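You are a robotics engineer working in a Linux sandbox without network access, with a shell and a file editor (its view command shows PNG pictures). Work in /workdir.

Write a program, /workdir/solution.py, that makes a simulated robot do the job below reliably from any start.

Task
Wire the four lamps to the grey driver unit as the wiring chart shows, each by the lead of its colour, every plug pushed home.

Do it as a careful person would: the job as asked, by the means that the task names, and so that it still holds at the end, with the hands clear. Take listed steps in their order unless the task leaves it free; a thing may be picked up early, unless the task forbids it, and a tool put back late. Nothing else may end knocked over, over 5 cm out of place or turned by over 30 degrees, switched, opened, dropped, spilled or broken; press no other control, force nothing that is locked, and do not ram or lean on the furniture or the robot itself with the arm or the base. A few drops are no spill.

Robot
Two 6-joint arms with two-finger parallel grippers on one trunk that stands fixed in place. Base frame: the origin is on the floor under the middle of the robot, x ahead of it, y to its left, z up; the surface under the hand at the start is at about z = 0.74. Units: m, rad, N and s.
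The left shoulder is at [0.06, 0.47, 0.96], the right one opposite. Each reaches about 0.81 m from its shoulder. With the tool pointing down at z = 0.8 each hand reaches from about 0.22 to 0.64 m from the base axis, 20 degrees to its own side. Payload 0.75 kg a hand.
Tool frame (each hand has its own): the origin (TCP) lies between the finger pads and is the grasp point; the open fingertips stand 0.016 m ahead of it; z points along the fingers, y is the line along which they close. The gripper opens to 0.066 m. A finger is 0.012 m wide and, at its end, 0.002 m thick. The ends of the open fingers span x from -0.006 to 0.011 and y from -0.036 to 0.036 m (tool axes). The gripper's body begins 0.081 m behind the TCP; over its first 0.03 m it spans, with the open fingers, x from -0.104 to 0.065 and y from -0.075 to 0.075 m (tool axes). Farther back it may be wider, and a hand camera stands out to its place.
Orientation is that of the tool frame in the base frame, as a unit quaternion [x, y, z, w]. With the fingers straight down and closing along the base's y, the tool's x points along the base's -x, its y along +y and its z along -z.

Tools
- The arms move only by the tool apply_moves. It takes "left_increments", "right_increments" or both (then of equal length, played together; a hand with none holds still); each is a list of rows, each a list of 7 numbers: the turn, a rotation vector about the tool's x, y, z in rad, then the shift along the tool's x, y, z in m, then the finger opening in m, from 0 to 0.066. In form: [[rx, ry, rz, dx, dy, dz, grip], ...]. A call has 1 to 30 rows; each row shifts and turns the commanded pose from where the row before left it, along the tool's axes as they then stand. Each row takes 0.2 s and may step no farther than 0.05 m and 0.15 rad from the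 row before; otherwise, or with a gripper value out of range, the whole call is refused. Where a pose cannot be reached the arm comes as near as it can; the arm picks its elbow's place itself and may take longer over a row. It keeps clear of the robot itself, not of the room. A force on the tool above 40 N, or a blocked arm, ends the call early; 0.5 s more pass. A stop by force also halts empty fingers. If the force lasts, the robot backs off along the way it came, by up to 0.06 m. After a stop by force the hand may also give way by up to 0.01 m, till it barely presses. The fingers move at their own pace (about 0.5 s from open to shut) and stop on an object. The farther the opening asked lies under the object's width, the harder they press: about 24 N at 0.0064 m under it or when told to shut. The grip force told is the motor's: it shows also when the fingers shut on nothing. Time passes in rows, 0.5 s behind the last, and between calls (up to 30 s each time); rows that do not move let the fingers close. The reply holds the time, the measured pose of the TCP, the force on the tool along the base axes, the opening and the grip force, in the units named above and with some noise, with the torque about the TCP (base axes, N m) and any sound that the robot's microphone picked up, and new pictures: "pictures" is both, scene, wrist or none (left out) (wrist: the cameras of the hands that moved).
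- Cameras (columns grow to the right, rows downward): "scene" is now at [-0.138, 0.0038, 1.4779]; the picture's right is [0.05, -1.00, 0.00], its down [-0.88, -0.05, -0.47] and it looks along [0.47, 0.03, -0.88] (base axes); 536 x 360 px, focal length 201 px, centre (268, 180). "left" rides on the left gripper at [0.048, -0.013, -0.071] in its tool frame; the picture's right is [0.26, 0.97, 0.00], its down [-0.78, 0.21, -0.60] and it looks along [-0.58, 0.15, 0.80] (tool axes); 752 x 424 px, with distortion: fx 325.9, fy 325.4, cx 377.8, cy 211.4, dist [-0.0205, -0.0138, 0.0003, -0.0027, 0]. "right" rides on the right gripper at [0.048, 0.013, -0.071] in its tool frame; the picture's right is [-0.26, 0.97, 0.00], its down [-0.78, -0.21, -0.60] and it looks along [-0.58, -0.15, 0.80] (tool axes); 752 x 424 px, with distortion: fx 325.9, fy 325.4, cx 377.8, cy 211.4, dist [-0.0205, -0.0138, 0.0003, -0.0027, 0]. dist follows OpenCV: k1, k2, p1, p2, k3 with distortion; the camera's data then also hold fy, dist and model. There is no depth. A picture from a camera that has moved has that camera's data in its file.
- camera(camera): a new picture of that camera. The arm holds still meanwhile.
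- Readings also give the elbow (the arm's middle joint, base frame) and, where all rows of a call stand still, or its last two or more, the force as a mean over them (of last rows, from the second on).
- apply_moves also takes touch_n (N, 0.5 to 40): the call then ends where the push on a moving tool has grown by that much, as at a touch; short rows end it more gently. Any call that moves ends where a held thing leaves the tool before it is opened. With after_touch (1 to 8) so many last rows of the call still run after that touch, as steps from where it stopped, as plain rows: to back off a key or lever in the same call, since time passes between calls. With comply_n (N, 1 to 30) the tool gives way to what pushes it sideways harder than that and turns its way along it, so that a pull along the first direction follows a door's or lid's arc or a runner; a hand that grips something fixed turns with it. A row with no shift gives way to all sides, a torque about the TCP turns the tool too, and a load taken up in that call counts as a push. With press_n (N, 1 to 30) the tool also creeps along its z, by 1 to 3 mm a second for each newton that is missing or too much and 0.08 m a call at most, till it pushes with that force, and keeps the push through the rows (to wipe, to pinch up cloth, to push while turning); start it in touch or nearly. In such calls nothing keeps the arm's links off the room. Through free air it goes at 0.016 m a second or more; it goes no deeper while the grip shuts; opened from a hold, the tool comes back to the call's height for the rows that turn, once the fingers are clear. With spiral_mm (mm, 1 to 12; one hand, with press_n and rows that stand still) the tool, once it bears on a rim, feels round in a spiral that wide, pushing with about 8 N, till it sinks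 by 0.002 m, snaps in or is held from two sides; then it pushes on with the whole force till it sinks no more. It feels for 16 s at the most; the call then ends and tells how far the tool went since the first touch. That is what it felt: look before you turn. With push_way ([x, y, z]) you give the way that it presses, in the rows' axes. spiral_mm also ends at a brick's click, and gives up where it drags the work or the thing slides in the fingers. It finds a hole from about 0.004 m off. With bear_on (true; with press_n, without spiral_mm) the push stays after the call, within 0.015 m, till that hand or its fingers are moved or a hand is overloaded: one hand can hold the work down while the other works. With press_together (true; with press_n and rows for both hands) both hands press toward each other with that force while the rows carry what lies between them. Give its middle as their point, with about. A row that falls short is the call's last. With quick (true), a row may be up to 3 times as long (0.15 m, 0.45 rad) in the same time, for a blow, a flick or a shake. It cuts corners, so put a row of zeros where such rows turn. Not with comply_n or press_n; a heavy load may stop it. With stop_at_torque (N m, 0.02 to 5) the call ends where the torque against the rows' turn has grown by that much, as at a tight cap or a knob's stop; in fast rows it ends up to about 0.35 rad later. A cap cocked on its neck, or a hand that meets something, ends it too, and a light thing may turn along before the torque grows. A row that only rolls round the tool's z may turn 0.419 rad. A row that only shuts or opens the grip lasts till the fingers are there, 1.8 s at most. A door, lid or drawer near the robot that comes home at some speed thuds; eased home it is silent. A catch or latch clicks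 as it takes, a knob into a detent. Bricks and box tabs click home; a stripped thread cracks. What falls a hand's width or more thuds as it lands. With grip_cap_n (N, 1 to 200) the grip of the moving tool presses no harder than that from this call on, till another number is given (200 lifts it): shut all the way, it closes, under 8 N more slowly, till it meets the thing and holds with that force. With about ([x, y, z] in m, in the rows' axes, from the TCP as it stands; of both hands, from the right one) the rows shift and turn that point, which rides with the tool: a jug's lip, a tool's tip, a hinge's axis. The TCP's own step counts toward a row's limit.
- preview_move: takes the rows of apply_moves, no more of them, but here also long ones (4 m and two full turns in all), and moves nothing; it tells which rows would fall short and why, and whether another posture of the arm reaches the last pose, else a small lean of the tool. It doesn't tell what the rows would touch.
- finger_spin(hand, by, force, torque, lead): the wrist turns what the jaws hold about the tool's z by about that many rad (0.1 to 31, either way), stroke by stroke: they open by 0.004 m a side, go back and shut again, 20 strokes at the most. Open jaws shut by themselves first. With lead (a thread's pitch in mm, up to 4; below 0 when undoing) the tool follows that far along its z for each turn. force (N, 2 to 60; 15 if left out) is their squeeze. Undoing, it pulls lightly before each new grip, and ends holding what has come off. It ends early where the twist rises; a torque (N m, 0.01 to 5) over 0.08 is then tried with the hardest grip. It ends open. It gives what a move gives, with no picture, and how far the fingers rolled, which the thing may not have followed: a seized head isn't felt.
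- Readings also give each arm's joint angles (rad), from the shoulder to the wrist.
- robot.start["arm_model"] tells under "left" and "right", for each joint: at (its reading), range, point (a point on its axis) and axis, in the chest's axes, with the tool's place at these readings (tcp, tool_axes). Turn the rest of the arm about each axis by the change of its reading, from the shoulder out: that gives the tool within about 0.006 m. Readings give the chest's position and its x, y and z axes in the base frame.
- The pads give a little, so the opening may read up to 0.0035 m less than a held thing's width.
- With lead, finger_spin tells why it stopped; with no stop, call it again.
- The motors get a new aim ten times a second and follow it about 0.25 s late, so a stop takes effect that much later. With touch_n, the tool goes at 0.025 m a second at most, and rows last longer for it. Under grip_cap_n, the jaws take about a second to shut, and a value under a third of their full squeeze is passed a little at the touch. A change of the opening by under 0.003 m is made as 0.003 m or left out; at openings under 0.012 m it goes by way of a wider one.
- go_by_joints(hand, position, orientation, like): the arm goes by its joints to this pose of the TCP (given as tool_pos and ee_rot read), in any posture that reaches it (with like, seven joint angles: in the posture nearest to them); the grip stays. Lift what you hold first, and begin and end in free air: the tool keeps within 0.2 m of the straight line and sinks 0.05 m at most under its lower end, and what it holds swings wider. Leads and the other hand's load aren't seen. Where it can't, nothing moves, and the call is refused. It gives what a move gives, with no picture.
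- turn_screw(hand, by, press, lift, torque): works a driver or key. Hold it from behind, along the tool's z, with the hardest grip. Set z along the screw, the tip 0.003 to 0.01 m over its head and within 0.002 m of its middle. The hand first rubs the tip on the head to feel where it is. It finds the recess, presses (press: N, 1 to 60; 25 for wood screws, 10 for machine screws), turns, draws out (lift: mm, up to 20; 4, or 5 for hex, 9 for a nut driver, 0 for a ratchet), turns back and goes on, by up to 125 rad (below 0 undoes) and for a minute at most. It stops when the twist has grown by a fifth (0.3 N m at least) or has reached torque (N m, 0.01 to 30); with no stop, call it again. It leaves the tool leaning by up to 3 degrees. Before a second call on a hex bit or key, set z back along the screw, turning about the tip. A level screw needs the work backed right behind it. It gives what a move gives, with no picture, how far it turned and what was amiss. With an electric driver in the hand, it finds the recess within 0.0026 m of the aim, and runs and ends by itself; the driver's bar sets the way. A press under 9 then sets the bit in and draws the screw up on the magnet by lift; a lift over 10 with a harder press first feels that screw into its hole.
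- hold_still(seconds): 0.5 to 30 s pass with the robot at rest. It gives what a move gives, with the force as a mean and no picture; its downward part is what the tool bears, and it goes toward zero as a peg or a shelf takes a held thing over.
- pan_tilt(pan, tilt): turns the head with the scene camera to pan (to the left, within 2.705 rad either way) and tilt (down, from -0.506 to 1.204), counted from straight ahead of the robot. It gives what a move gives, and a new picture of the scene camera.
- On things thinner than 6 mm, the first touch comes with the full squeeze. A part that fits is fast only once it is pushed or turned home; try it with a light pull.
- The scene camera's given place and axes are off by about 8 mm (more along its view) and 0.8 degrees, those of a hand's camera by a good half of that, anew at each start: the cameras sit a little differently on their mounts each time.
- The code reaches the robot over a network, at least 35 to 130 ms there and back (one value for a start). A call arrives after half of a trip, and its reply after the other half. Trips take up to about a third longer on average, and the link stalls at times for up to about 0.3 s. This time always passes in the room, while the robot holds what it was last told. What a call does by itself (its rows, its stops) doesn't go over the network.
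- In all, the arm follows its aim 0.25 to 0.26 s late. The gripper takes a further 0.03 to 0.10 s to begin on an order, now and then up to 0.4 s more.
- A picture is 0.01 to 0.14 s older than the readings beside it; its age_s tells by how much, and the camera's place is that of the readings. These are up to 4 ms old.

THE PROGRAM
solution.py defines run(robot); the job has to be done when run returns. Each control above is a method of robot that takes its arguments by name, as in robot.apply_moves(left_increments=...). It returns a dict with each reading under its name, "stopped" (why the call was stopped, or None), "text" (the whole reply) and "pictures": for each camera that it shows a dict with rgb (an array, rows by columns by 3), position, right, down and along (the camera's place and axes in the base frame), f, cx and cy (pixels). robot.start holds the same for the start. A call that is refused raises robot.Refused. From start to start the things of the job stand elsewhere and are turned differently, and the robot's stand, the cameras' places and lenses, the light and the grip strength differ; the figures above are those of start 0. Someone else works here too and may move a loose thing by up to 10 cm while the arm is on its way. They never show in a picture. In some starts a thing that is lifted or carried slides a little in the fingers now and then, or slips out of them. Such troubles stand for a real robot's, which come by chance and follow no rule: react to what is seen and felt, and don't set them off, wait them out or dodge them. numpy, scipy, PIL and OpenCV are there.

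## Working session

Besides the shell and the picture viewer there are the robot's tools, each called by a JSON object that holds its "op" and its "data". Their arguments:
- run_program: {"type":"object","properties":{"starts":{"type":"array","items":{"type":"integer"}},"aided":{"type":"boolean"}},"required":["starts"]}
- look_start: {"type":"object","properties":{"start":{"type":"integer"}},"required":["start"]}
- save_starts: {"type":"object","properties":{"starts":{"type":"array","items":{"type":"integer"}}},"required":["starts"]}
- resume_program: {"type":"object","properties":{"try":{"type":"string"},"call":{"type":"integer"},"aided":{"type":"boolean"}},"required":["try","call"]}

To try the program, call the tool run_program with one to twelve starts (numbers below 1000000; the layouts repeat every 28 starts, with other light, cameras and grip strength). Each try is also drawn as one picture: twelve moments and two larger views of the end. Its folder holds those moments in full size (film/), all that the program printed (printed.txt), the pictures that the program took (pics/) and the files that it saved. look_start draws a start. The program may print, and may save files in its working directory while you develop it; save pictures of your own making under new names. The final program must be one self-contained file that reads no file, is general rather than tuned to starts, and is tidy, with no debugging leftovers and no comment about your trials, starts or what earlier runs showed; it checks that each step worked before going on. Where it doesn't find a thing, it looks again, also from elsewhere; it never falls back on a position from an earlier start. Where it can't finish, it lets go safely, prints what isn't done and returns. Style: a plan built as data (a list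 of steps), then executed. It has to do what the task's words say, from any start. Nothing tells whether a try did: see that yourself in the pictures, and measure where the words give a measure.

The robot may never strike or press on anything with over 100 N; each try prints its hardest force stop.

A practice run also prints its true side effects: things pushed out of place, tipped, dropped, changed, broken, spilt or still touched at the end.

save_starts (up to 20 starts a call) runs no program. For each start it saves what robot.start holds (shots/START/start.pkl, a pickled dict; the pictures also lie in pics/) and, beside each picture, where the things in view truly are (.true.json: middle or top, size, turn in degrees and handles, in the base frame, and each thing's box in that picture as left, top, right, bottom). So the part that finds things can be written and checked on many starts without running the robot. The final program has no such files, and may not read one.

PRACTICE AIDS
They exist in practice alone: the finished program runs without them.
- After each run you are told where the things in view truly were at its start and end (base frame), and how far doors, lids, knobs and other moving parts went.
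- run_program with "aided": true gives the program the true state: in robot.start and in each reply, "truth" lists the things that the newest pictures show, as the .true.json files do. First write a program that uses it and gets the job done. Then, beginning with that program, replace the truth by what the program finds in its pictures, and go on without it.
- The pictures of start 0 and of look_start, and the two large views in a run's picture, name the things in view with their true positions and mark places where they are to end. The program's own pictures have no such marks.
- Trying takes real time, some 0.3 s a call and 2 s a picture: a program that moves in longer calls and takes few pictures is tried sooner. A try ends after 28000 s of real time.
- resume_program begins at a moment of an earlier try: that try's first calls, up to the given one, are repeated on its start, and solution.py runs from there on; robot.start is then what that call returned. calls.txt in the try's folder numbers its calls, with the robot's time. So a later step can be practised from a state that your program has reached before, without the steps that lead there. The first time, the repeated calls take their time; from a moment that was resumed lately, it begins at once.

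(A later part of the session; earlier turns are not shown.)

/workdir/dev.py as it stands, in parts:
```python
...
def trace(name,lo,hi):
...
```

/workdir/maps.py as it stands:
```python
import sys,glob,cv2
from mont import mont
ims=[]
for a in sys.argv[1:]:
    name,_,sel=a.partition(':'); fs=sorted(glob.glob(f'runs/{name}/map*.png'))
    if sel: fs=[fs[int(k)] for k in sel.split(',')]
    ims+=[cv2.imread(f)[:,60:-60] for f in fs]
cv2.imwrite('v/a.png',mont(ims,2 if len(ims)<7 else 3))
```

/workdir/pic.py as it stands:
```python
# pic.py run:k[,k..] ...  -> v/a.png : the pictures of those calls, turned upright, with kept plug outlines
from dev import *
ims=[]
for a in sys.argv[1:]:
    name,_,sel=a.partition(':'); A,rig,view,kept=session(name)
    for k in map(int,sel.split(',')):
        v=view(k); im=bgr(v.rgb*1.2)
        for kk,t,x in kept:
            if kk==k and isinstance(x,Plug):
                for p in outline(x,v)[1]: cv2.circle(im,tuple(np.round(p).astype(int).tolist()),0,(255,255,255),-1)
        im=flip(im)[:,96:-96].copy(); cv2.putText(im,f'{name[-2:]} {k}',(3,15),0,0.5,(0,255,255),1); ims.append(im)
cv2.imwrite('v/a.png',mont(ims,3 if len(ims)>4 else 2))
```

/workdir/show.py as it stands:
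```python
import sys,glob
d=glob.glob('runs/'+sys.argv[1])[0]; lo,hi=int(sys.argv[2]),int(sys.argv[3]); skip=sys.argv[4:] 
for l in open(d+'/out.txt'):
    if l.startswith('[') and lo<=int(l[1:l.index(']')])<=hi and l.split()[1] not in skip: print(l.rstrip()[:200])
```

{"op": "run_program", "data": {"starts": [73,81,83,84,85,87,89,90,91,92,106,108]}}

```text
start 73: the program ran to its end; ended at 766 s after 504 calls; force stops 0; side effects: none; picture: runs/027_start73/film.png
truly, at the start (base frame, m): blue lead middle [0.235, -0.05, 0.743]; blue plug middle [0.226, 0.143, 0.746], turned -133.0 degrees; blue plug middle [0.24, -0.242, 0.746], turned -51.0 degrees; red lead middle [0.29, -0.048, 0.743]; red plug middle [0.291, 0.145, 0.746], turned -130.0 degrees; red plug middle [0.284, -0.241, 0.746], turned -52.0 degrees; green lead middle [0.338, 0.056, 0.743]; green plug middle [0.353, 0.249, 0.746], turned -126.0 degrees; green plug middle [0.32, -0.136, 0.746], turned -52.0 degrees; yellow lead middle [0.44, 0.073, 0.743]; yellow plug middle [0.469, 0.264, 0.746], turned -144.0 degrees; yellow plug middle [0.407, -0.117, 0.746], turned -59.0 degrees; frosted lens middle [0.378, 0.33, 0.746], turned -90.0 degrees; reflector middle [0.288, 0.385, 0.75], turned -90.0 degrees; brown mailer left inner wall middle [0.343, -0.377, 0.741], turned to 0.0 degrees (shut 90.0, open 0.0); socket lid middle [0.522, -0.355, 0.794], turned to -0.0 degrees (shut 0.0, open 115.0)
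truly, at the end (base frame, m): blue lead middle [0.396, 0.076, 0.77]; blue plug middle [0.487, 0.185, 0.782], turned -22.0 degrees; blue plug middle [0.487, -0.033, 0.782], turned 29.0 degrees; red lead middle [0.382, 0.073, 0.763]; red plug middle [0.487, 0.115, 0.782], turned -6.0 degrees; red plug middle [0.487, 0.038, 0.782], turned 95.0 degrees; green lead middle [0.387, -0.142, 0.762]; green plug middle [0.487, -0.069, 0.782], turned 148.0 degrees; green plug middle [0.488, -0.215, 0.782], turned -16.0 degrees; yellow lead middle [0.388, -0.064, 0.761]; yellow plug middle [0.487, 0.002, 0.782], turned 96.0 degrees; yellow plug middle [0.488, -0.144, 0.782], turned -28.0 degrees; reflector middle [0.288, 0.385, 0.75], turned -90.0 degrees; brown mailer left wall top middle [0.343, -0.414, 0.741], turned to 0.0 degrees (shut 90.0, open 0.0); brown mailer left inner wall middle [0.343, -0.377, 0.741], turned to 0.0 degrees (shut 90.0, open 0.0); brown mailer left front ear middle [0.256, -0.466, 0.741], turned to -0.0 degrees (shut 90.0, open 0.0)
truly, parts that move: brown mailer left inner wall turns from 90 (shut) to 0 (open) degrees: 0 at the start, 0 to 0 on the way, 0 at the end; socket lid turns from 0 (shut) to 115 (open) degrees: -0 at the start, -0 to -0 on the way, -0 at the end; brown mailer left wall top turns from 90 (shut) to 0 (open) degrees: 0 at the start, 0 to 0 on the way, 0 at the end; brown mailer left outer wall turns from 90 (shut) to 0 (open) degrees: -0 at the start, -0 to -0 on the way, -0 at the end; brown mailer left front ear turns from 90 (shut) to 0 (open) degrees: -0 at the start, -0 to -0 on the way, -0 at the end

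start 81: the program ran to its end; ended at 603 s after 406 calls; force stops 0; side effects: none; picture: runs/027_start81/film.png
truly, at the start (base frame, m): red lead middle [0.329, 0.062, 0.743]; red plug middle [0.366, 0.252, 0.746], turned -141.0 degrees; red plug middle [0.288, -0.126, 0.746], turned -62.0 degrees; green lead middle [0.386, -0.096, 0.743]; green plug middle [0.43, 0.092, 0.746], turned -136.0 degrees; green plug middle [0.337, -0.282, 0.746], turned -61.0 degrees; yellow lead middle [0.413, -0.036, 0.744]; yellow plug middle [0.412, 0.158, 0.746], turned -138.0 degrees; yellow plug middle [0.459, -0.225, 0.746], turned -40.0 degrees; frosted lens middle [0.378, 0.33, 0.746], turned -90.0 degrees; socket lid middle [0.522, -0.355, 0.794], turned to -0.0 degrees (shut 0.0, open 115.0); brown mailer left inner wall middle [0.343, -0.377, 0.741], turned to 0.0 degrees (shut 90.0, open 0.0); red sample socket middle [0.518, -0.355, 0.768], turned -90.0 degrees; reflector middle [0.288, 0.385, 0.75], turned -90.0 degrees; bezel middle [0.488, 0.365, 0.75], turned -90.0 degrees; brown mailer left wall top middle [0.343, -0.414, 0.741], turned to 0.0 degrees (shut 90.0, open 0.0)
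truly, at the end (base frame, m): blue lead middle [0.396, 0.076, 0.769]; blue plug middle [0.487, 0.185, 0.783], turned -34.0 degrees; blue plug middle [0.487, -0.032, 0.782], turned -97.0 degrees; red lead middle [0.382, 0.076, 0.763]; red plug middle [0.487, 0.115, 0.782], turned 18.0 degrees; red plug middle [0.487, 0.039, 0.782], turned -112.0 degrees; green lead middle [0.387, -0.141, 0.763]; green plug middle [0.487, -0.069, 0.782], turned 67.0 degrees; green plug middle [0.487, -0.215, 0.782], turned -150.0 degrees; yellow lead middle [0.388, -0.073, 0.76]; yellow plug middle [0.487, 0.003, 0.782], turned 89.0 degrees; reflector middle [0.288, 0.385, 0.75], turned -90.0 degrees; brown mailer left inner wall middle [0.342, -0.378, 0.742], turned to 0.0 degrees (shut 90.0, open 0.0); brown mailer left wall top middle [0.342, -0.415, 0.742], turned to 0.0 degrees (shut 90.0, open 0.0); brown mailer left outer wall middle [0.342, -0.453, 0.742], turned to 0.1 degrees (shut 90.0, open 0.0); heat sink middle [0.398, 0.465, 0.763], turned -90.0 degrees
truly, parts that move: socket lid turns from 0 (shut) to 115 (open) degrees: -0 at the start, -0 to -0 on the way, -0 at the end; brown mailer left inner wall turns from 90 (shut) to 0 (open) degrees: 0 at the start, 0 to 0 on the way, 0 at the end; brown mailer left wall top turns from 90 (shut) to 0 (open) degrees: 0 at the start, 0 to 0 on the way, 0 at the end; brown mailer left outer wall turns from 90 (shut) to 0 (open) degrees: -0 at the start, -0 to 0.1 on the way, 0.1 at the end; brown mailer left front ear turns from 90 (shut) to 0 (open) degrees: -0 at the start, -0 to -0 on the way, -0 at the end; brown mailer left back ear turns from 90 (shut) to 0 (open) degrees: 0 at the start, 0 to 0 on the way, 0 at the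 end; brown mailer front wall turns from 90 (shut) to 0 (open) degrees: 0 at the start, 0 to 0 on the way, 0 at the end

start 83: the program ran to its end; ended at 734 s after 490 calls; force stops 0; side effects: none; picture: runs/027_start83/film.png
truly, at the start (base frame, m): blue lead middle [0.23, -0.003, 0.743]; blue plug middle [0.244, 0.189, 0.746], turned -140.0 degrees; red lead middle [0.308, -0.057, 0.743]; red plug middle [0.298, 0.135, 0.746], turned -127.0 degrees; red plug middle [0.314, -0.25, 0.746], turned -48.0 degrees; green lead middle [0.33, 0.153, 0.743]; green plug middle [0.319, 0.345, 0.746], turned -119.0 degrees; green plug middle [0.336, -0.04, 0.746], turned -44.0 degrees; yellow lead middle [0.414, 0.078, 0.743]; yellow plug middle [0.403, 0.271, 0.746], turned -132.0 degrees; yellow plug middle [0.421, -0.115, 0.746], turned -47.0 degrees; socket lid middle [0.522, -0.305, 0.794], turned to -0.0 degrees (shut 0.0, open 115.0); brown mailer left inner wall middle [0.343, -0.327, 0.741], turned to 0.0 degrees (shut 90.0, open 0.0); red sample socket middle [0.518, -0.305, 0.768], turned -90.0 degrees; brown mailer left wall top middle [0.343, -0.364, 0.741], turned to 0.0 degrees (shut 90.0, open 0.0); frosted lens middle [0.378, 0.38, 0.746], turned -90.0 degrees
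truly, at the end (base frame, m): blue lead middle [0.397, 0.124, 0.768]; blue plug middle [0.487, 0.016, 0.782], turned 93.0 degrees; red lead middle [0.382, 0.127, 0.762]; red plug middle [0.488, 0.165, 0.782], turned 59.0 degrees; red plug middle [0.487, 0.089, 0.782], turned -113.0 degrees; green lead middle [0.414, -0.115, 0.769]; green plug middle [0.487, -0.019, 0.782], turned -87.0 degrees; yellow lead middle [0.405, -0.057, 0.764]; yellow plug middle [0.488, 0.053, 0.782], turned 147.0 degrees; yellow plug middle [0.488, -0.095, 0.782], turned -3.0 degrees; reflector middle [0.288, 0.435, 0.75], turned -90.0 degrees; brown mailer left outer wall middle [0.343, -0.402, 0.741], turned to -0.0 degrees (shut 90.0, open 0.0); frosted lens middle [0.378, 0.38, 0.746], turned -90.0 degrees; brown mailer left front ear middle [0.256, -0.416, 0.741], turned to -0.0 degrees (shut 90.0, open 0.0); brown mailer left wall top middle [0.343, -0.364, 0.741], turned to 0.0 degrees (shut 90.0, open 0.0); brown mailer left inner wall middle [0.343, -0.327, 0.741], turned to 0.0 degrees (shut 90.0, open 0.0)
truly, parts that move: socket lid turns from 0 (shut) to 115 (open) degrees: -0 at the start, -0 to -0 on the way, -0 at the end; brown mailer left inner wall turns from 90 (shut) to 0 (open) degrees: 0 at the start, 0 to 0 on the way, 0 at the end; brown mailer left wall top turns from 90 (shut) to 0 (open) degrees: 0 at the start, 0 to 0 on the way, 0 at the end; brown mailer left outer wall turns from 90 (shut) to 0 (open) degrees: -0 at the start, -0 to -0 on the way, -0 at the end; brown mailer left front ear turns from 90 (shut) to 0 (open) degrees: -0 at the start, -0 to -0 on the way, -0 at the end; brown mailer left back ear turns from 90 (shut) to 0 (open) degrees: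 0 at the start, 0 to 0 on the way, 0 at the end

start 84: the program ran to its end; ended at 592 s after 400 calls; force stops 0; side effects: none; picture: runs/027_start84/film.png
truly, at the start (base frame, m): blue lead middle [0.322, 0.12, 0.745]; blue plug middle [0.328, 0.313, 0.746], turned -127.0 degrees; blue plug middle [0.327, -0.073, 0.746], turned -112.0 degrees; red lead middle [0.269, -0.079, 0.743]; red plug middle [0.319, 0.107, 0.746], turned -131.0 degrees; red plug middle [0.215, -0.264, 0.746], turned -66.0 degrees; green lead middle [0.368, -0.037, 0.743]; green plug middle [0.373, 0.155, 0.746], turned -124.0 degrees; green plug middle [0.359, -0.23, 0.746], turned -49.0 degrees; yellow lead middle [0.431, 0.107, 0.743]; yellow plug middle [0.466, 0.296, 0.746], turned -146.0 degrees; yellow plug middle [0.391, -0.082, 0.746], turned -61.0 degrees; frosted lens middle [0.378, 0.38, 0.746], turned -90.0 degrees; brown mailer left inner wall middle [0.343, -0.327, 0.741], turned to 0.0 degrees (shut 90.0, open 0.0); reflector middle [0.288, 0.435, 0.75], turned -90.0 degrees; socket lid middle [0.522, -0.305, 0.794], turned to -0.0 degrees (shut 0.0, open 115.0)
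truly, at the end (base frame, m): blue lead middle [0.406, 0.143, 0.767]; blue plug middle [0.487, 0.017, 0.782], turned 88.0 degrees; red lead middle [0.382, 0.126, 0.764]; red plug middle [0.487, 0.165, 0.782], turned -23.0 degrees; red plug middle [0.487, 0.089, 0.783], turned -139.0 degrees; green lead middle [0.392, -0.074, 0.761]; green plug middle [0.488, -0.019, 0.782], turned 88.0 degrees; yellow lead middle [0.392, -0.038, 0.763]; yellow plug middle [0.487, 0.053, 0.782], turned 87.0 degrees; yellow plug middle [0.488, -0.095, 0.782], turned 65.0 degrees; reflector middle [0.288, 0.435, 0.75], turned -90.0 degrees; brown mailer left outer wall middle [0.343, -0.403, 0.742], turned to 0.0 degrees (shut 90.0, open 0.0); brown mailer left front ear middle [0.256, -0.417, 0.742], turned to -0.0 degrees (shut 90.0, open 0.0); brown mailer left wall top middle [0.342, -0.365, 0.742], turned to 0.0 degrees (shut 90.0, open 0.0); frosted lens middle [0.378, 0.38, 0.746], turned -90.0 degrees; brown mailer left inner wall middle [0.342, -0.328, 0.742], turned to 0.0 degrees (shut 90.0, open 0.0)
truly, parts that move: brown mailer left inner wall turns from 90 (shut) to 0 (open) degrees: 0 at the start, 0 to 0 on the way, 0 at the end; socket lid turns from 0 (shut) to 115 (open) degrees: -0 at the start, -0 to -0 on the way, -0 at the end; brown mailer left outer wall turns from 90 (shut) to 0 (open) degrees: -0 at the start, -0 to -0 on the way, 0 at the end; brown mailer left front ear turns from 90 (shut) to 0 (open) degrees: -0 at the start, -0 to -0 on the way, -0 at the end; brown mailer left wall top turns from 90 (shut) to 0 (open) degrees: 0 at the start, 0 to 0 on the way, 0 at the end; brown mailer left back ear turns from 90 (shut) to 0 (open) degrees: 0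 at the start, 0 to 0 on the way, 0 at the end

start 85: the program ran to its end; ended at 610 s after 402 calls; force stops 0; side effects: none; picture: runs/027_start85/film.png
truly, at the start (base frame, m): blue lead middle [0.253, -0.011, 0.743]; blue plug middle [0.252, 0.182, 0.746], turned -135.0 degrees; blue plug middle [0.25, -0.204, 0.746], turned -53.0 degrees; red lead middle [0.303, 0.003, 0.743]; red plug middle [0.283, 0.195, 0.746], turned -124.0 degrees; red plug middle [0.318, -0.189, 0.746], turned -45.0 degrees; green lead middle [0.37, -0.146, 0.743]; green plug middle [0.355, 0.047, 0.746], turned -118.0 degrees; green plug middle [0.38, -0.338, 0.746], turned -43.0 degrees; yellow lead middle [0.429, 0.037, 0.743]; yellow plug middle [0.473, 0.225, 0.746], turned -149.0 degrees; yellow plug middle [0.38, -0.149, 0.746], turned -64.0 degrees; frosted lens middle [0.378, 0.28, 0.746], turned -90.0 degrees; reflector middle [0.288, 0.335, 0.75], turned -90.0 degrees; bezel middle [0.488, 0.315, 0.75], turned -90.0 degrees; brown mailer left inner wall middle [0.343, -0.427, 0.741], turned to 0.0 degrees (shut 90.0, open 0.0)
truly, at the end (base frame, m): blue lead middle [0.396, 0.026, 0.77]; blue plug middle [0.488, 0.135, 0.782], turned -17.0 degrees; blue plug middle [0.487, -0.083, 0.783], turned -136.0 degrees; red lead middle [0.382, 0.024, 0.763]; red plug middle [0.487, 0.065, 0.782], turned -35.0 degrees; red plug middle [0.487, -0.012, 0.782], turned 93.0 degrees; green lead middle [0.387, -0.187, 0.764]; green plug middle [0.487, -0.119, 0.782], turned 1.0 degrees; yellow lead middle [0.387, -0.119, 0.762]; yellow plug middle [0.487, -0.047, 0.782], turned 88.0 degrees; reflector middle [0.288, 0.335, 0.75], turned -90.0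 degrees; brown mailer left inner wall middle [0.343, -0.427, 0.741], turned to 0.0 degrees (shut 90.0, open 0.0); heat sink middle [0.398, 0.415, 0.763], turned -90.0 degrees; brown mailer left wall top middle [0.343, -0.464, 0.741], turned to 0.0 degrees (shut 90.0, open 0.0); led module middle [0.288, 0.505, 0.744], turned -90.0 degrees; brown mailer left outer wall middle [0.343, -0.502, 0.741], turned to -0.0 degrees (shut 90.0, open 0.0)
truly, parts that move: brown mailer left inner wall turns from 90 (shut) to 0 (open) degrees: 0 at the start, 0 to 0 on the way, 0 at the end; brown mailer left wall top turns from 90 (shut) to 0 (open) degrees: 0 at the start, 0 to 0 on the way, 0 at the end; brown mailer left outer wall turns from 90 (shut) to 0 (open) degrees: -0 at the start, -0 to -0 on the way, -0 at the end; brown mailer left front ear turns from 90 (shut) to 0 (open) degrees: -0 at the start, -0 to -0 on the way, -0 at the end; socket lid turns from 0 (shut) to 115 (open) degrees: -0 at the start, -0 to -0 on the way, -0 at the end

start 87: the program ran to its end; ended at 697 s after 474 calls; force stops 0; side effects: none; picture: runs/027_start87/film.png
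truly, at the start (base frame, m): blue lead middle [0.366, 0.12, 0.743]; blue plug middle [0.354, 0.312, 0.746], turned -132.0 degrees; blue plug middle [0.374, -0.073, 0.746], turned -50.0 degrees; red lead middle [0.273, 0.136, 0.743]; red plug middle [0.239, 0.326, 0.746], turned -120.0 degrees; red plug middle [0.302, -0.055, 0.746], turned -26.0 degrees; green lead middle [0.31, -0.007, 0.743]; green plug middle [0.334, 0.186, 0.746], turned -109.0 degrees; green plug middle [0.264, -0.193, 0.746], turned -93.0 degrees; yellow lead middle [0.443, -0.01, 0.743]; yellow plug middle [0.455, 0.183, 0.746], turned -139.0 degrees; yellow plug middle [0.425, -0.202, 0.746], turned -54.0 degrees; frosted lens middle [0.378, 0.38, 0.746], turned -90.0 degrees; brown mailer left inner wall middle [0.343, -0.327, 0.741], turned to 0.0 degrees (shut 90.0, open 0.0); socket lid middle [0.522, -0.305, 0.794], turned to -0.0 degrees (shut 0.0, open 115.0); reflector middle [0.288, 0.435, 0.75], turned -90.0 degrees
truly, at the end (base frame, m): blue lead middle [0.4, 0.12, 0.76]; blue plug middle [0.488, 0.235, 0.782], turned -114.0 degrees; blue plug middle [0.487, 0.017, 0.782], turned -89.0 degrees; red lead middle [0.382, 0.126, 0.763]; red plug middle [0.487, 0.165, 0.782], turned 8.0 degrees; red plug middle [0.488, 0.089, 0.782], turned -125.0 degrees; green lead middle [0.387, -0.089, 0.763]; green plug middle [0.487, -0.018, 0.782], turned 86.0 degrees; green plug middle [0.487, -0.165, 0.782], turned -153.0 degrees; yellow lead middle [0.417, 0.007, 0.771]; yellow plug middle [0.487, 0.053, 0.782], turned -24.0 degrees; yellow plug middle [0.487, -0.095, 0.781], turned 10.0 degrees; reflector middle [0.288, 0.435, 0.75], turned -90.0 degrees; brown mailer left outer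 wall middle [0.343, -0.402, 0.741], turned to -0.0 degrees (shut 90.0, open 0.0); brown mailer left wall top middle [0.343, -0.364, 0.741], turned to 0.0 degrees (shut 90.0, open 0.0); brown mailer left front ear middle [0.256, -0.416, 0.741], turned to -0.0 degrees (shut 90.0, open 0.0)
truly, parts that move: brown mailer left inner wall turns from 90 (shut) to 0 (open) degrees: 0 at the start, 0 to 0 on the way, 0 at the end; socket lid turns from 0 (shut) to 115 (open) degrees: -0 at the start, -0 to -0 on the way, -0 at the end; brown mailer left outer wall turns from 90 (shut) to 0 (open) degrees: -0 at the start, -0 to -0 on the way, -0 at the end; brown mailer left front ear turns from 90 (shut) to 0 (open) degrees: -0 at the start, -0 to -0 on the way, -0 at the end; brown mailer left wall top turns from 90 (shut) to 0 (open) degrees: 0 at the start, 0 to 0 on the way, 0 at the end

start 89: the program ran to its end; ended at 627 s after 406 calls; force stops 0; side effects: none; picture: runs/027_start89/film.png
truly, at the start (base frame, m): blue lead middle [0.243, -0.031, 0.743]; blue plug middle [0.261, 0.161, 0.746], turned -141.0 degrees; blue plug middle [0.221, -0.222, 0.746], turned -59.0 degrees; red lead middle [0.297, 0.087, 0.743]; red plug middle [0.312, 0.28, 0.746], turned -134.0 degrees; red plug middle [0.277, -0.104, 0.746], turned -56.0 degrees; green lead middle [0.435, 0.122, 0.743]; green plug middle [0.452, 0.314, 0.746], turned -109.0 degrees; green plug middle [0.421, -0.07, 0.746], turned -66.0 degrees; yellow lead middle [0.45, -0.036, 0.743]; yellow plug middle [0.449, 0.157, 0.746], turned -135.0 degrees; yellow plug middle [0.445, -0.228, 0.746], turned -51.0 degrees; frosted lens middle [0.378, 0.38, 0.746], turned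 -90.0 degrees; socket lid middle [0.522, -0.305, 0.794], turned to -0.0 degrees (shut 0.0, open 115.0); brown mailer left inner wall middle [0.343, -0.327, 0.741], turned to 0.0 degrees (shut 90.0, open 0.0); red sample socket middle [0.518, -0.305, 0.768], turned -90.0 degrees
truly, at the end (base frame, m): blue lead middle [0.396, 0.125, 0.77]; blue plug middle [0.487, 0.017, 0.783], turned 102.0 degrees; red lead middle [0.382, 0.126, 0.763]; red plug middle [0.487, 0.165, 0.782], turned -14.0 degrees; red plug middle [0.487, 0.089, 0.782], turned 130.0 degrees; green lead middle [0.387, -0.09, 0.763]; green plug middle [0.487, -0.018, 0.782], turned 82.0 degrees; green plug middle [0.487, -0.165, 0.782], turned -154.0 degrees; yellow lead middle [0.448, -0.038, 0.762]; yellow plug middle [0.487, 0.053, 0.782], turned -20.0 degrees; yellow plug middle [0.487, -0.095, 0.782], turned -109.0 degrees; reflector middle [0.288, 0.435, 0.75], turned -90.0 degrees; brown mailer left outer wall middle [0.343, -0.402, 0.741], turned to -0.0 degrees (shut 90.0, open 0.0); brown mailer left front ear middle [0.256, -0.416, 0.741], turned to -0.0 degrees (shut 90.0, open 0.0); brown mailer left wall top middle [0.343, -0.364, 0.741], turned to 0.0 degrees (shut 90.0, open 0.0); frosted lens middle [0.378, 0.38, 0.746], turned -90.0 degrees
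truly, parts that move: socket lid turns from 0 (shut) to 115 (open) degrees: -0 at the start, -0 to -0 on the way, -0 at the end; brown mailer left inner wall turns from 90 (shut) to 0 (open) degrees: 0 at the start, 0 to 0 on the way, 0 at the end; brown mailer left outer wall turns from 90 (shut) to 0 (open) degrees: -0 at the start, -0 to -0 on the way, -0 at the end; brown mailer left front ear turns from 90 (shut) to 0 (open) degrees: -0 at the start, -0 to -0 on the way, -0 at the end; brown mailer left wall top turns from 90 (shut) to 0 (open) degrees: 0 at the start, 0 to 0 on the way, 0 at the end

start 90: the program ran to its end; ended at 681 s after 461 calls; force stops 0; side effects: none; picture: runs/027_start90/film.png
truly, at the start (base frame, m): blue lead middle [0.232, 0.103, 0.743]; blue plug middle [0.218, 0.296, 0.746], turned -132.0 degrees; blue plug middle [0.242, -0.089, 0.746], turned -50.0 degrees; red lead middle [0.281, 0.085, 0.743]; red plug middle [0.28, 0.277, 0.746], turned -130.0 degrees; red plug middle [0.276, -0.108, 0.746], turned -51.0 degrees; green lead middle [0.355, 0.084, 0.744]; green plug middle [0.322, 0.269, 0.746], turned -166.0 degrees; green plug middle [0.424, -0.092, 0.746], turned 162.0 degrees; yellow lead middle [0.353, -0.014, 0.743]; yellow plug middle [0.373, 0.177, 0.746], turned -141.0 degrees; yellow plug middle [0.329, -0.205, 0.746], turned -60.0 degrees; frosted lens middle [0.378, 0.38, 0.746], turned -90.0 degrees; socket lid middle [0.522, -0.305, 0.794], turned to -0.0 degrees (shut 0.0, open 115.0); brown mailer left inner wall middle [0.343, -0.327, 0.741], turned to 0.0 degrees (shut 90.0, open 0.0); red sample socket middle [0.518, -0.305, 0.768], turned -90.0 degrees
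truly, at the end (base frame, m): blue lead middle [0.396, 0.125, 0.768]; blue plug middle [0.487, 0.018, 0.782], turned -93.0 degrees; red lead middle [0.382, 0.127, 0.762]; red plug middle [0.488, 0.165, 0.782], turned 129.0 degrees; red plug middle [0.488, 0.089, 0.782], turned 156.0 degrees; green lead middle [0.388, -0.083, 0.765]; green plug middle [0.487, -0.018, 0.782], turned 86.0 degrees; yellow lead middle [0.395, -0.046, 0.762]; yellow plug middle [0.487, 0.053, 0.782], turned 77.0 degrees; yellow plug middle [0.487, -0.095, 0.781], turned -6.0 degrees; reflector middle [0.288, 0.435, 0.75], turned -90.0 degrees; brown mailer left front ear middle [0.256, -0.416, 0.741], turned to -0.0 degrees (shut 90.0, open 0.0); brown mailer left outer wall middle [0.343, -0.402, 0.741], turned to -0.0 degrees (shut 90.0, open 0.0); frosted lens middle [0.378, 0.38, 0.746], turned -90.0 degrees; brown mailer left wall top middle [0.343, -0.364, 0.741], turned to 0.0 degrees (shut 90.0, open 0.0); brown mailer left inner wall middle [0.343, -0.327, 0.741], turned to 0.0 degrees (shut 90.0, open 0.0)
truly, parts that move: socket lid turns from 0 (shut) to 115 (open) degrees: -0 at the start, -0 to -0 on the way, -0 at the end; brown mailer left inner wall turns from 90 (shut) to 0 (open) degrees: 0 at the start, 0 to 0 on the way, 0 at the end; brown mailer left outer wall turns from 90 (shut) to 0 (open) degrees: -0 at the start, -0 to -0 on the way, -0 at the end; brown mailer left front ear turns from 90 (shut) to 0 (open) degrees: -0 at the start, -0 to -0 on the way, -0 at the end; brown mailer left wall top turns from 90 (shut) to 0 (open) degrees: 0 at the start, 0 to 0 on the way, 0 at the end; brown mailer left back ear turns from 90 (shut) to 0 (open) degrees: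 0 at the start, 0 to 0 on the way, 0 at the end; brown mailer front wall turns from 90 (shut) to 0 (open) degrees: 0 at the start, 0 to 0 on the way, 0 at the end

start 91: the program ran to its end; ended at 639 s after 415 calls; force stops 1, the hardest at 40 N; side effects: none; picture: runs/027_start91/film.png
truly, at the start (base frame, m): blue lead middle [0.231, 0.123, 0.743]; blue plug middle [0.25, -0.068, 0.746], turned -47.0 degrees; red lead middle [0.32, 0.057, 0.743]; red plug middle [0.307, 0.249, 0.746], turned -126.0 degrees; red plug middle [0.329, -0.136, 0.746], turned -47.0 degrees; green lead middle [0.415, 0.198, 0.743]; green plug middle [0.459, 0.386, 0.746], turned -128.0 degrees; green plug middle [0.366, 0.012, 0.746], turned -59.0 degrees; yellow lead middle [0.433, 0.066, 0.743]; yellow plug middle [0.419, 0.258, 0.746], turned -127.0 degrees; yellow plug middle [0.442, -0.127, 0.746], turned -51.0 degrees; brown mailer left inner wall middle [0.343, -0.227, 0.741], turned to 0.0 degrees (shut 90.0, open 0.0); frosted lens middle [0.378, 0.48, 0.746], turned -90.0 degrees; brown mailer left wall top middle [0.343, -0.264, 0.741], turned to 0.0 degrees (shut 90.0, open 0.0); socket lid middle [0.522, -0.205, 0.794], turned to -0.0 degrees (shut 0.0, open 115.0); red sample socket middle [0.518, -0.205, 0.768], turned -90.0 degrees
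truly, at the end (base frame, m): blue lead middle [0.397, 0.224, 0.772]; blue plug middle [0.487, 0.335, 0.782], turned -6.0 degrees; blue plug middle [0.487, 0.117, 0.783], turned 174.0 degrees; red lead middle [0.382, 0.225, 0.763]; red plug middle [0.487, 0.265, 0.783], turned 17.0 degrees; red plug middle [0.487, 0.189, 0.782], turned -151.0 degrees; green lead middle [0.402, 0.036, 0.761]; green plug middle [0.488, 0.081, 0.782], turned -90.0 degrees; green plug middle [0.487, -0.064, 0.782], turned 28.0 degrees; yellow lead middle [0.426, 0.044, 0.766]; yellow plug middle [0.487, 0.153, 0.782], turned 21.0 degrees; yellow plug middle [0.487, 0.005, 0.783], turned 90.0 degrees; brown mailer middle [0.343, -0.43, 0.741], turned -90.0 degrees; brown mailer front wall middle [0.255, -0.43, 0.741], turned to 0.0 degrees (shut 90.0, open 0.0); brown mailer left front ear middle [0.256, -0.316, 0.741], turned to -0.0 degrees (shut 90.0, open 0.0); frosted lens middle [0.378, 0.48, 0.746], turned -90.0 degrees
truly, parts that move: brown mailer left inner wall turns from 90 (shut) to 0 (open) degrees: 0 at the start, 0 to 0 on the way, 0 at the end; brown mailer left wall top turns from 90 (shut) to 0 (open) degrees: 0 at the start, 0 to 0 on the way, 0 at the end; socket lid turns from 0 (shut) to 115 (open) degrees: -0 at the start, -0 to -0 on the way, -0 at the end; brown mailer front wall turns from 90 (shut) to 0 (open) degrees: 0 at the start, 0 to 0 on the way, 0 at the end; brown mailer left front ear turns from 90 (shut) to 0 (open) degrees: -0 at the start, -0 to -0 on the way, -0 at the end; brown mailer left outer wall turns from 90 (shut) to 0 (open) degrees: -0 at the start, -0 to -0 on the way, -0 at the end; brown mailer back wall turns from 90 (shut)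 to 0 (open) degrees: -0 at the start, -0 to -0 on the way, -0 at the end; brown mailer left back ear turns from 90 (shut) to 0 (open) degrees: 0 at the start, 0 to 0 on the way, 0 at the end

start 92: the program ran to its end; ended at 673 s after 463 calls; force stops 1, the hardest at 40 N; side effects: none; picture: runs/027_start92/film.png
truly, at the start (base frame, m): blue lead middle [0.336, -0.038, 0.743]; blue plug middle [0.32, 0.154, 0.746], turned -126.0 degrees; blue plug middle [0.349, -0.231, 0.746], turned -51.0 degrees; red lead middle [0.409, 0.109, 0.743]; red plug middle [0.369, 0.297, 0.746], turned -118.0 degrees; red plug middle [0.444, -0.081, 0.746], turned -39.0 degrees; green lead middle [0.301, 0.047, 0.743]; green plug middle [0.301, 0.241, 0.746], turned -107.0 degrees; green plug middle [0.302, -0.145, 0.746], turned -63.0 degrees; yellow lead middle [0.468, -0.027, 0.743]; yellow plug middle [0.445, 0.164, 0.746], turned -128.0 degrees; yellow plug middle [0.487, -0.219, 0.746], turned -44.0 degrees; frosted lens middle [0.378, 0.38, 0.746], turned -90.0 degrees; socket lid middle [0.522, -0.305, 0.794], turned to -0.0 degrees (shut 0.0, open 115.0); brown mailer left inner wall middle [0.343, -0.327, 0.741], turned to 0.0 degrees (shut 90.0, open 0.0); bezel middle [0.488, 0.415, 0.75], turned -90.0 degrees
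truly, at the end (base frame, m): blue lead middle [0.397, 0.125, 0.768]; blue plug middle [0.487, 0.017, 0.781], turned -82.0 degrees; red lead middle [0.384, 0.116, 0.761]; red plug middle [0.487, 0.165, 0.782], turned 30.0 degrees; red plug middle [0.488, 0.089, 0.782], turned -90.0 degrees; green lead middle [0.387, -0.09, 0.763]; green plug middle [0.487, -0.018, 0.782], turned 85.0 degrees; green plug middle [0.488, -0.165, 0.782], turned 107.0 degrees; yellow lead middle [0.393, 0.002, 0.763]; yellow plug middle [0.487, 0.055, 0.782], turned -106.0 degrees; yellow plug middle [0.487, -0.095, 0.782], turned -157.0 degrees; reflector middle [0.288, 0.435, 0.75], turned -90.0 degrees; brown mailer left front ear middle [0.256, -0.416, 0.741], turned to -0.0 degrees (shut 90.0, open 0.0); brown mailer left outer wall middle [0.343, -0.402, 0.741], turned to -0.0 degrees (shut 90.0, open 0.0); brown mailer left wall top middle [0.343, -0.364, 0.741], turned to 0.0 degrees (shut 90.0, open 0.0); frosted lens middle [0.378, 0.387, 0.746], turned -93.0 degrees
truly, parts that move: socket lid turns from 0 (shut) to 115 (open) degrees: -0 at the start, -0 to -0 on the way, -0 at the end; brown mailer left inner wall turns from 90 (shut) to 0 (open) degrees: 0 at the start, 0 to 0 on the way, 0 at the end; brown mailer left outer wall turns from 90 (shut) to 0 (open) degrees: -0 at the start, -0 to -0 on the way, -0 at the end; brown mailer left front ear turns from 90 (shut) to 0 (open) degrees: -0 at the start, -0 to -0 on the way, -0 at the end; brown mailer left wall top turns from 90 (shut) to 0 (open) degrees: 0 at the start, 0 to 0 on the way, 0 at the end

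start 106: the program ran to its end; ended at 642 s after 427 calls; force stops 0; side effects: none; picture: runs/027_start106/film.png
truly, at the start (base frame, m): blue lead middle [0.313, 0.23, 0.744]; blue plug middle [0.367, 0.411, 0.746], turned -170.0 degrees; blue plug middle [0.246, 0.052, 0.747], turned 69.0 degrees; red lead middle [0.273, 0.173, 0.743]; red plug middle [0.296, 0.363, 0.746], turned -151.0 degrees; red plug middle [0.262, -0.019, 0.746], turned -57.0 degrees; green lead middle [0.413, 0.056, 0.743]; green plug middle [0.37, 0.244, 0.746], turned -109.0 degrees; green plug middle [0.452, -0.133, 0.746], turned -35.0 degrees; yellow lead middle [0.455, 0.058, 0.743]; yellow plug middle [0.413, 0.246, 0.746], turned -123.0 degrees; yellow plug middle [0.492, -0.131, 0.746], turned -38.0 degrees; socket lid middle [0.522, -0.205, 0.794], turned to -0.0 degrees (shut 0.0, open 115.0); brown mailer left inner wall middle [0.343, -0.227, 0.741], turned to 0.0 degrees (shut 90.0, open 0.0); red sample socket middle [0.518, -0.205, 0.768], turned -90.0 degrees; brown mailer left wall top middle [0.343, -0.264, 0.741], turned to 0.0 degrees (shut 90.0, open 0.0)
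truly, at the end (base frame, m): blue lead middle [0.397, 0.225, 0.766]; blue plug middle [0.488, 0.117, 0.782], turned 92.0 degrees; red lead middle [0.382, 0.225, 0.763]; red plug middle [0.488, 0.189, 0.782], turned -83.0 degrees; green lead middle [0.387, 0.008, 0.763]; green plug middle [0.488, 0.081, 0.782], turned -53.0 degrees; green plug middle [0.488, -0.065, 0.782], turned -86.0 degrees; yellow lead middle [0.388, 0.074, 0.762]; yellow plug middle [0.487, 0.153, 0.782], turned -18.0 degrees; yellow plug middle [0.488, 0.005, 0.782], turned 90.0 degrees; brown mailer middle [0.343, -0.43, 0.741], turned -90.0 degrees; brown mailer front wall middle [0.255, -0.43, 0.741], turned to 0.0 degrees (shut 90.0, open 0.0); brown mailer left front ear middle [0.256, -0.316, 0.741], turned to -0.0 degrees (shut 90.0, open 0.0); frosted lens middle [0.378, 0.48, 0.746], turned -90.0 degrees; brown mailer left outer wall middle [0.343, -0.302, 0.741], turned to -0.0 degrees (shut 90.0, open 0.0); reflector middle [0.288, 0.535, 0.75], turned -90.0 degrees
truly, parts that move: socket lid turns from 0 (shut) to 115 (open) degrees: -0 at the start, -0 to -0 on the way, -0 at the end; brown mailer left inner wall turns from 90 (shut) to 0 (open) degrees: 0 at the start, 0 to 0 on the way, 0 at the end; brown mailer left wall top turns from 90 (shut) to 0 (open) degrees: 0 at the start, 0 to 0 on the way, 0 at the end; brown mailer front wall turns from 90 (shut) to 0 (open) degrees: 0 at the start, 0 to 0 on the way, 0 at the end; brown mailer left front ear turns from 90 (shut) to 0 (open) degrees: -0 at the start, -0 to -0 on the way, -0 at the end; brown mailer left outer wall turns from 90 (shut) to 0 (open) degrees: -0 at the start, -0 to -0 on the way, -0 at the end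; brown mailer back wall turns from 90 (shut) to 0 (open) degrees: -0 at the start, -0 to -0 on the way, -0 at the end; brown mailer left back ear turns from 90 (shut) to 0 (open) degrees: 0 at the start, 0 to 0 on the way, 0 at the end

start 108: the program ran to its end; ended at 649 s after 441 calls; force stops 1, the hardest at 40 N; side effects: none; picture: runs/027_start108/film.png
truly, at the start (base frame, m): blue lead middle [0.239, -0.07, 0.743]; blue plug middle [0.239, 0.123, 0.746], turned -136.0 degrees; blue plug middle [0.235, -0.262, 0.746], turned -54.0 degrees; red lead middle [0.391, -0.096, 0.743]; red plug middle [0.434, 0.092, 0.746], turned -129.0 degrees; red plug middle [0.345, -0.283, 0.746], turned -76.0 degrees; green lead middle [0.377, -0.018, 0.744]; green plug middle [0.319, 0.166, 0.746], turned -2.0 degrees; green plug middle [0.432, -0.203, 0.746], turned -149.0 degrees; yellow lead middle [0.42, 0.092, 0.744]; yellow plug middle [0.494, 0.272, 0.746], turned -156.0 degrees; yellow plug middle [0.395, -0.1, 0.747], turned 60.0 degrees; socket lid middle [0.522, -0.355, 0.794], turned to -0.0 degrees (shut 0.0, open 115.0); brown mailer left inner wall middle [0.343, -0.377, 0.741], turned to 0.0 degrees (shut 90.0, open 0.0); frosted lens middle [0.378, 0.33, 0.746], turned -90.0 degrees; red sample socket middle [0.518, -0.355, 0.768], turned -90.0 degrees
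truly, at the end (base frame, m): blue lead middle [0.398, 0.076, 0.766]; blue plug middle [0.487, -0.033, 0.782], turned 98.0 degrees; red lead middle [0.427, 0.015, 0.773]; red plug middle [0.487, 0.115, 0.782], turned 91.0 degrees; red plug middle [0.488, 0.039, 0.782], turned 68.0 degrees; green lead middle [0.395, -0.126, 0.763]; green plug middle [0.487, -0.069, 0.782], turned 10.0 degrees; green plug middle [0.487, -0.215, 0.782], turned -90.0 degrees; yellow lead middle [0.389, -0.074, 0.761]; yellow plug middle [0.487, 0.002, 0.782], turned 94.0 degrees; yellow plug middle [0.487, -0.146, 0.782], turned -153.0 degrees; reflector middle [0.288, 0.385, 0.75], turned -90.0 degrees; brown mailer left wall top middle [0.343, -0.414, 0.741], turned to 0.0 degrees (shut 90.0, open 0.0); brown mailer left inner wall middle [0.343, -0.377, 0.741], turned to 0.0 degrees (shut 90.0, open 0.0); brown mailer left outer wall middle [0.343, -0.452, 0.741], turned to -0.0 degrees (shut 90.0, open 0.0); heat sink middle [0.398, 0.465, 0.763], turned -90.0 degrees
truly, parts that move: socket lid turns from 0 (shut) to 115 (open) degrees: -0 at the start, -0 to -0 on the way, -0 at the end; brown mailer left inner wall turns from 90 (shut) to 0 (open) degrees: 0 at the start, 0 to 0 on the way, 0 at the end; brown mailer left wall top turns from 90 (shut) to 0 (open) degrees: 0 at the start, 0 to 0 on the way, 0 at the end; brown mailer left outer wall turns from 90 (shut) to 0 (open) degrees: -0 at the start, -0 to -0 on the way, -0 at the end; brown mailer left front ear turns from 90 (shut) to 0 (open) degrees: -0 at the start, -0 to -0 on the way, -0 at the end; brown mailer left back ear turns from 90 (shut) to 0 (open) degrees: 0 at the start, 0 to 0 on the way, 0 at the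 end
```

```bash
cd /workdir; python sum.py '027*' | grep -v -E "^\[[0-9]+\] [a-z][LR] [^:]*: (g1[0-9.]+ )?E snap@[0-9]+ \[[^]]*\]$" | sed -E 's/\[([1-4A-D]) 0\.9[0-9] /[\1 /g' | cut -c1-200; grep -h -B3 -A1 STOPPED runs/027_start{91,92,108}/out.txt | cut -c1-170
```

```text
== runs/027_start106
[349] rL t30 r0 w0 a-19 >None s0 c5.4 set_aside:
[376] rL t30 r0 w0 a-2 >2 s0 c0.6: E snap@17 [2 0.6] [1 0.0] [2 0.4] [A -0.5] [B -0.1] [C -0.6] [D -0.3] [3 -0.3] [4 -0.1]
[427] calls 427 real 1185 cpu 80 clock 641.9
== runs/027_start108
[350] bL t30 r24 w0 a-2 >1 s0 c2.6: g13.4 E snap@20 [1 0.6] [1 0.7] [2 0.2] [A -1.1] [B -0.8] [C -0.5] [D -0.1] [3 0.5] [4 0.7]
[400] rL t30 r0 w0 a0 >A s13 c0.0 press: STOP [A -0.7] [1 0.6] [2 0.1] [A -0.8] [B -0.9] [C -0.5] [D -0.1] [3 0.5] [4 0.7]
[441] calls 441 real 1291 cpu 87 clock 649.2
== runs/027_start73
[373] bR t30 r0 w15 a-2 >C s0 c1.0: E snap@17 [C -0.3] [1 0.0] [2 0.5] [A -1.0] [B -0.9] [C -0.8] [D -1.1] [3 0.88 -0.5] [4 0.86 -0.4]
[422] gR t30 r0 w0 a0 >D s-16 c0.0 press: miss@23/9.0 [D -1.2] [1 0.2] [2 0.4] [A -1.0] [B -0.9] [C -0.8] [D -0.8] [3 0.88 -0.1] [4 0.85 -1.4]
[462] gR t30 r0 w0 a0 >4 s1 c0.0 press: miss@23/9.8 [4 0.87 -0.1] [1 0.2] [2 0.4] [A -1.0] [B -0.8] [C 1.00 -0.7] [D -1.1] [3 0.85 -0.3] [4 0.87 -0.4]
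[504] calls 504 real 1343 cpu 89 clock 765.8
== runs/027_start81
[353] bL t30 r-12 w0 a-2 >C s-12 c1.5: E snap@17 [C -0.3] [1 0.7] [2 0.3] [A -0.1] [B -0.1] [C -0.2] [D 1.00 -0.5] [3 0.2] [4 0.6]
[406] calls 406 real 1135 cpu 82 clock 602.7
== runs/027_start83
[184] gL t20 r0 w-48 a-95 >None s0 c7.7 set_aside: g2.2
[212] gL t20 r0 w-88 a-76 >None s0 c7.4 set_aside: g2.1
[399] bL t30 r24 w0 a-2 >1 s0 c2.6: E snap@20 [1 -0.3] [1 -0.2] [2 0.1] [A -0.3] [B -0.2] [C -0.8] [D -1.6] [3 -0.3] [4 -0.7]
[449] gR t30 r0 w0 a0 >D s-9 c0.0 press: miss@20/9.8 [D -0.4] [1 -0.2] [2 0.1] [A -0.4] [B -0.3] [C -0.8] [D -0.3] [3 -0.3] [4 -0.8]
[490] calls 490 real 1443 cpu 95 clock 733.9
== runs/027_start84
[347] rL t30 r0 w0 a-9 >A s0 c0.8: E snap@20 [A 0.2] [1 0.4] [2 0.5] [A 0.2] [B -0.2] [C -0.1] [D -0.1] [3 -0.3] [4 0.0]
[400] calls 400 real 1147 cpu 79 clock 591.5
== runs/027_start85
[351] bR t30 r-12 w0 a-2 >C s0 c0.7: E snap@17 [C -0.1] [1 0.7] [2 0.6] [A -0.9] [B -0.6] [C -0.4] [D 1.00 -0.1] [3 0.1] [4 0.2]
[402] calls 402 real 1132 cpu 78 clock 609.5
== runs/027_start87
[185] bL t30 r0 w0 a-2 >None s0 c4.2 set_aside:
[381] rL t30 r0 w0 a-9 >A s0 c1.7: E snap@20 [A -0.4] [1 0.5] [2 0.4] [A -0.4] [B -0.2] [C -0.4] [D -0.2] [3 -2.2] [4 0.2]
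[432] yR t30 r0 w0 a0 >3 s5 c0.0 press: miss@23/8.9 [3 -0.8] [1 0.4] [2 0.5] [A -0.4] [B -0.2] [C -0.5] [D -0.2] [3 -1.0] [4 0.1]
[474] calls 474 real 1309 cpu 87 clock 697.4
== runs/027_start89
[354] bL t20 r12 w0 a-2 >1 s0 c1.1: E snap@17 [1 1.1] [1 1.1] [2 0.6] [A 1.00 -0.5] [B -0.2] [C -0.3] [D -0.3] [3 -0.1] [4 0.3]
[406] calls 406 real 1157 cpu 86 clock 626.7
== runs/027_start90
[186] gR t30 r0 w0 a-6 >4 s0 c1.1: FAIL the fingers do not get down beside the plug
[370] bL t30 r0 w-15 a-2 >C s-12 c1.0: E snap@17 [C -0.0] [1 0.5] [2 0.3] [A -0.4] [B -0.2] [C -0.4] [D -0.2] [3 -1.6] [4 0.6]
[419] yR t30 r0 w0 a0 >3 s3 c0.0 press: miss@23/9.2 [3 -1.0] [1 0.2] [2 0.3] [A -0.4] [B -0.3] [C -0.3] [D -0.2] [3 -1.0] [4 0.4]
[461] calls 461 real 1259 cpu 86 clock 681.1
== runs/027_start91
[57] yL t30 r0 w-15 a-9 >B s0 c5.5: FAIL the left hand was stopped: stopped in row 1 (lef
[364] bL t30 r0 w0 a-9 >C s0 c0.6: E snap@14 [C 1.00 0.1] [1 0.8] [2 0.9] [A -0.5] [B -0.3] [C 1.00 -0.1] [D 1.00 -0.1] [3 0.2] [4 -0.2]
[415] calls 415 real 1262 cpu 81 clock 638.9
== runs/027_start92
[230] bL t30 r0 w0 a-2 >1 s0 c1.9: g13.2 FAIL the fingers do not hold the plug or its cable al
[372] gR t30 r0 w0 a-2 >4 s0 c0.4: E snap@20 [4 0.3] [1 0.4] [2 0.6] [A -0.6] [B -0.8] [C -1.3] [D -0.2] [3 0.1] [4 0.2]
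[422] bL t30 r0 w0 a0 >C s14 c0.0 press: STOP [C -0.9] [1 0.4] [2 0.8] [A -0.4] [B -0.6] [C -0.9] [D -0.1] [3 0.3] [4 0.2]
[463] calls 463 real 1253 cpu 81 clock 673.2
[437]   push 14.0 [ 8.8 -0.4  0.1] [37.3 27.6  5.2] [ 0.1612  0.1978 -0.2168] [-27.2  15.6   8.9] 0.012 
[438]   push 17.0 [ 8.9 -0.1  0.1] [44.5 33.8  6. ] [ 0.3682  0.1372 -0.0389] [-27.1  14.4   9. ] 0.012 
[439]   push 20.0 [ 9.  -0.1  0.1] [51.6 40.3  6.9] [0.449  0.1538 0.1002] [-28.4  11.4  11.3] 0.012 
[440] STOPPED [ 0.2 -0.8  1.9]
[442] HEARD 
--
[415]   push 14.0 [10.   0.  -0.2] [35.2 25.6  2.7] [ 0.1127 -0.1095  0.0283] [-21.7  10.4   6.2] 0.012 
[416]   push 17.0 [10.2  0.  -0.3] [41.8 31.3  3.8] [ 0.4177  0.0041 -0.2491] [-29.7  17.2   9.6] 0.012 
[417]   push 20.0 [10.4 -0.1 -0.5] [48.5 37.4  5. ] [ 0.5007  0.006  -0.1099] [-28.4  11.7  10.2] 0.012 
[418] STOPPED [-0.7  0.2  1.6]
[420] HEARD 
```

```bash
cd /workdir && python show.py 027_start91 57 75 FITS | cut -c1-220; python - <<'E'
from dev import *
trace('027_start91',58,66)
E
python pic.py 027_start91:60 027_start92:60; python maps.py 027_start91:0,1 027_start92:0,1,2,3; python sum.py 027_start92 | head -6 | cut -c1-120
```

```text
[57] MOVE yellow [0.412  0.2626 0.7456] 94 left tilt 30 roll 0 twist -15 along -0.009 open 0.027 -> B [0.4822 0.1579 0.7807] [0. 0. 0.] plug_in cost 5.524 5.524
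[59] HOVER 0.96 [ 0.2661 -0.2607 -0.4981] -0.51
[61]   down 0.028 [ -1.9   1.8 -26.1] [-3.1  2.8 -5.1] [ 2.5 -2.7  3.1]
[62]   down 0.026 [ -0.6   0.3 -19.3] [-3.5  3.1 -5.3] [ 1.  -1.4  3. ]
[63]   down 0.019 [ -0.1   0.1 -11.6] [-3.6  3.1 -4.7] [ 3.2 -2.3  2.5]
[64]   down 0.011 [ 0.2 -0.6 -4.8] [-3.4  2.5 -4.9] [ 2.4 -1.9  2.6]
[65]   down 0.005 [ 1.  -1.4  0.4] [-2.4  1.2 -4.3] [-1.2  0.5  3.2]
[66] FAILED the left hand was stopped: stopped in row 1 (left hand): the force on the tool passed its limit at 40 N (the readings are from after the stop); the commanded pose is now the measured one
[69] HEARD
58 l 17 151.0 cmd [406.6 224.2 790.1] lag [-3.3 -1.9 -5. ] rot [ 0.2  0.4 -0.4] dq [ 0.4  0.6  0.1  0.1 -0.2  0. ] F [ 2.  -1.1  2.5] 0.042  
59 l 1 151.8 cmd [406.6 224.2 790.1] lag [-2.5 -1.9 -3.7] rot [ 0.2  0.3 -0.4] dq [ 0.4  0.5 -0.   0.1 -0.1 -0. ] F [ 1.3 -0.7  3. ] 0.042  
60 l 1 153.1 cmd [410.6 243.7 782.2] lag [-1.2  1.2 -0.2] rot [-0.3  0.2 -0.1] dq [-0.1 -0.3  0.6  0.3 -0.5 -0.3] F [ 4.1 -4.5 -0.4] 0.0269  
61 l 1 153.9 cmd [409.3 244.8 775.2] lag [-3.1  2.8 -5.1] rot [0.2 0.4 0.3] dq [-0.1  0.3  0.7  0.1 -0.5  0.3] F [ 2.5 -2.7  3.1] 0.0269  
62 l 1 154.7 cmd [407.5 246.6 768.2] lag [-3.5  3.1 -5.3] rot [0.2 0.6 0.4] dq [-0.1  0.4  0.7  0.2 -0.4  0.3] F [ 1.  -1.4  3. ] 0.0269  
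63 l 1 155.5 cmd [406.9 246.9 761.2] lag [-3.6  3.1 -4.7] rot [0.3 0.5 0.4] dq [-0.1  0.3  0.7  0.1 -0.4  0.4] F [ 3.2 -2.3  2.5] 0.0269  
64 l 1 156.3 cmd [406.8 247.  754.2] lag [-3.4  2.5 -4.9] rot [0.2 0.6 0.3] dq [-0.1  0.4  0.5  0.3 -0.3  0.2] F [ 2.4 -1.9  2.6] 0.0269  
65 l 1 157.1 cmd [407.  246.5 749.6] lag [-2.4  1.2 -4.3] rot [0.1 0.4 0.3] dq [ 0.   0.4  0.3  0.2 -0.3  0.2] F [-1.2  0.5  3.2] 0.0269  
66 l 2 158.1 cmd [407.  246.5 749.6] lag [-5.1 -0.1 -6. ] rot [-0.9  0.7  0.6] dq [-0.1  0.2  0.8  1.1 -1.2  0.1] F [ 3.8 -3.1  3.4] 0.0118 stopped in row 1 (left hand): the force on the tool passed its limit at 40 N (the readings are from after the stop); the commanded pose is now the measured one 
== runs/027_start92
[63] yR t20 r24 w0 a-2 >3 s0 c3.0: E snap@17 [3 0.98 0.4]
[105] yL t30 r0 w0 a-9 >B s0 c0.8: E snap@17 [B 0.99 -0.2]
[145] rL t30 r12 w0 a-9 >A s0 c4.4: E snap@17 [A 0.98 -0.7]
[188] rL t30 r0 w0 a-2 >2 s0 c0.6: E snap@20 [2 0.94 0.9]
[230] bL t30 r0 w0 a-2 >1 s0 c1.9: g13.2 FAIL the fingers do not hold the plug or its cable alTraceback (most recent call last):
  File "/workdir/pic.py", line 7, in <module>
    v=view(k); im=bgr(v.rgb*1.2)
  File "/workdir/dev.py", line 83, in view
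    r=reply(d,rec,k-1); h=list(r['pictures'])[0]; A[h].take(r); return View(A[h],r['pictures'][h])
                          ~~~~~~~~~~~~~~~~~~~^^^
IndexError: list index out of range
```

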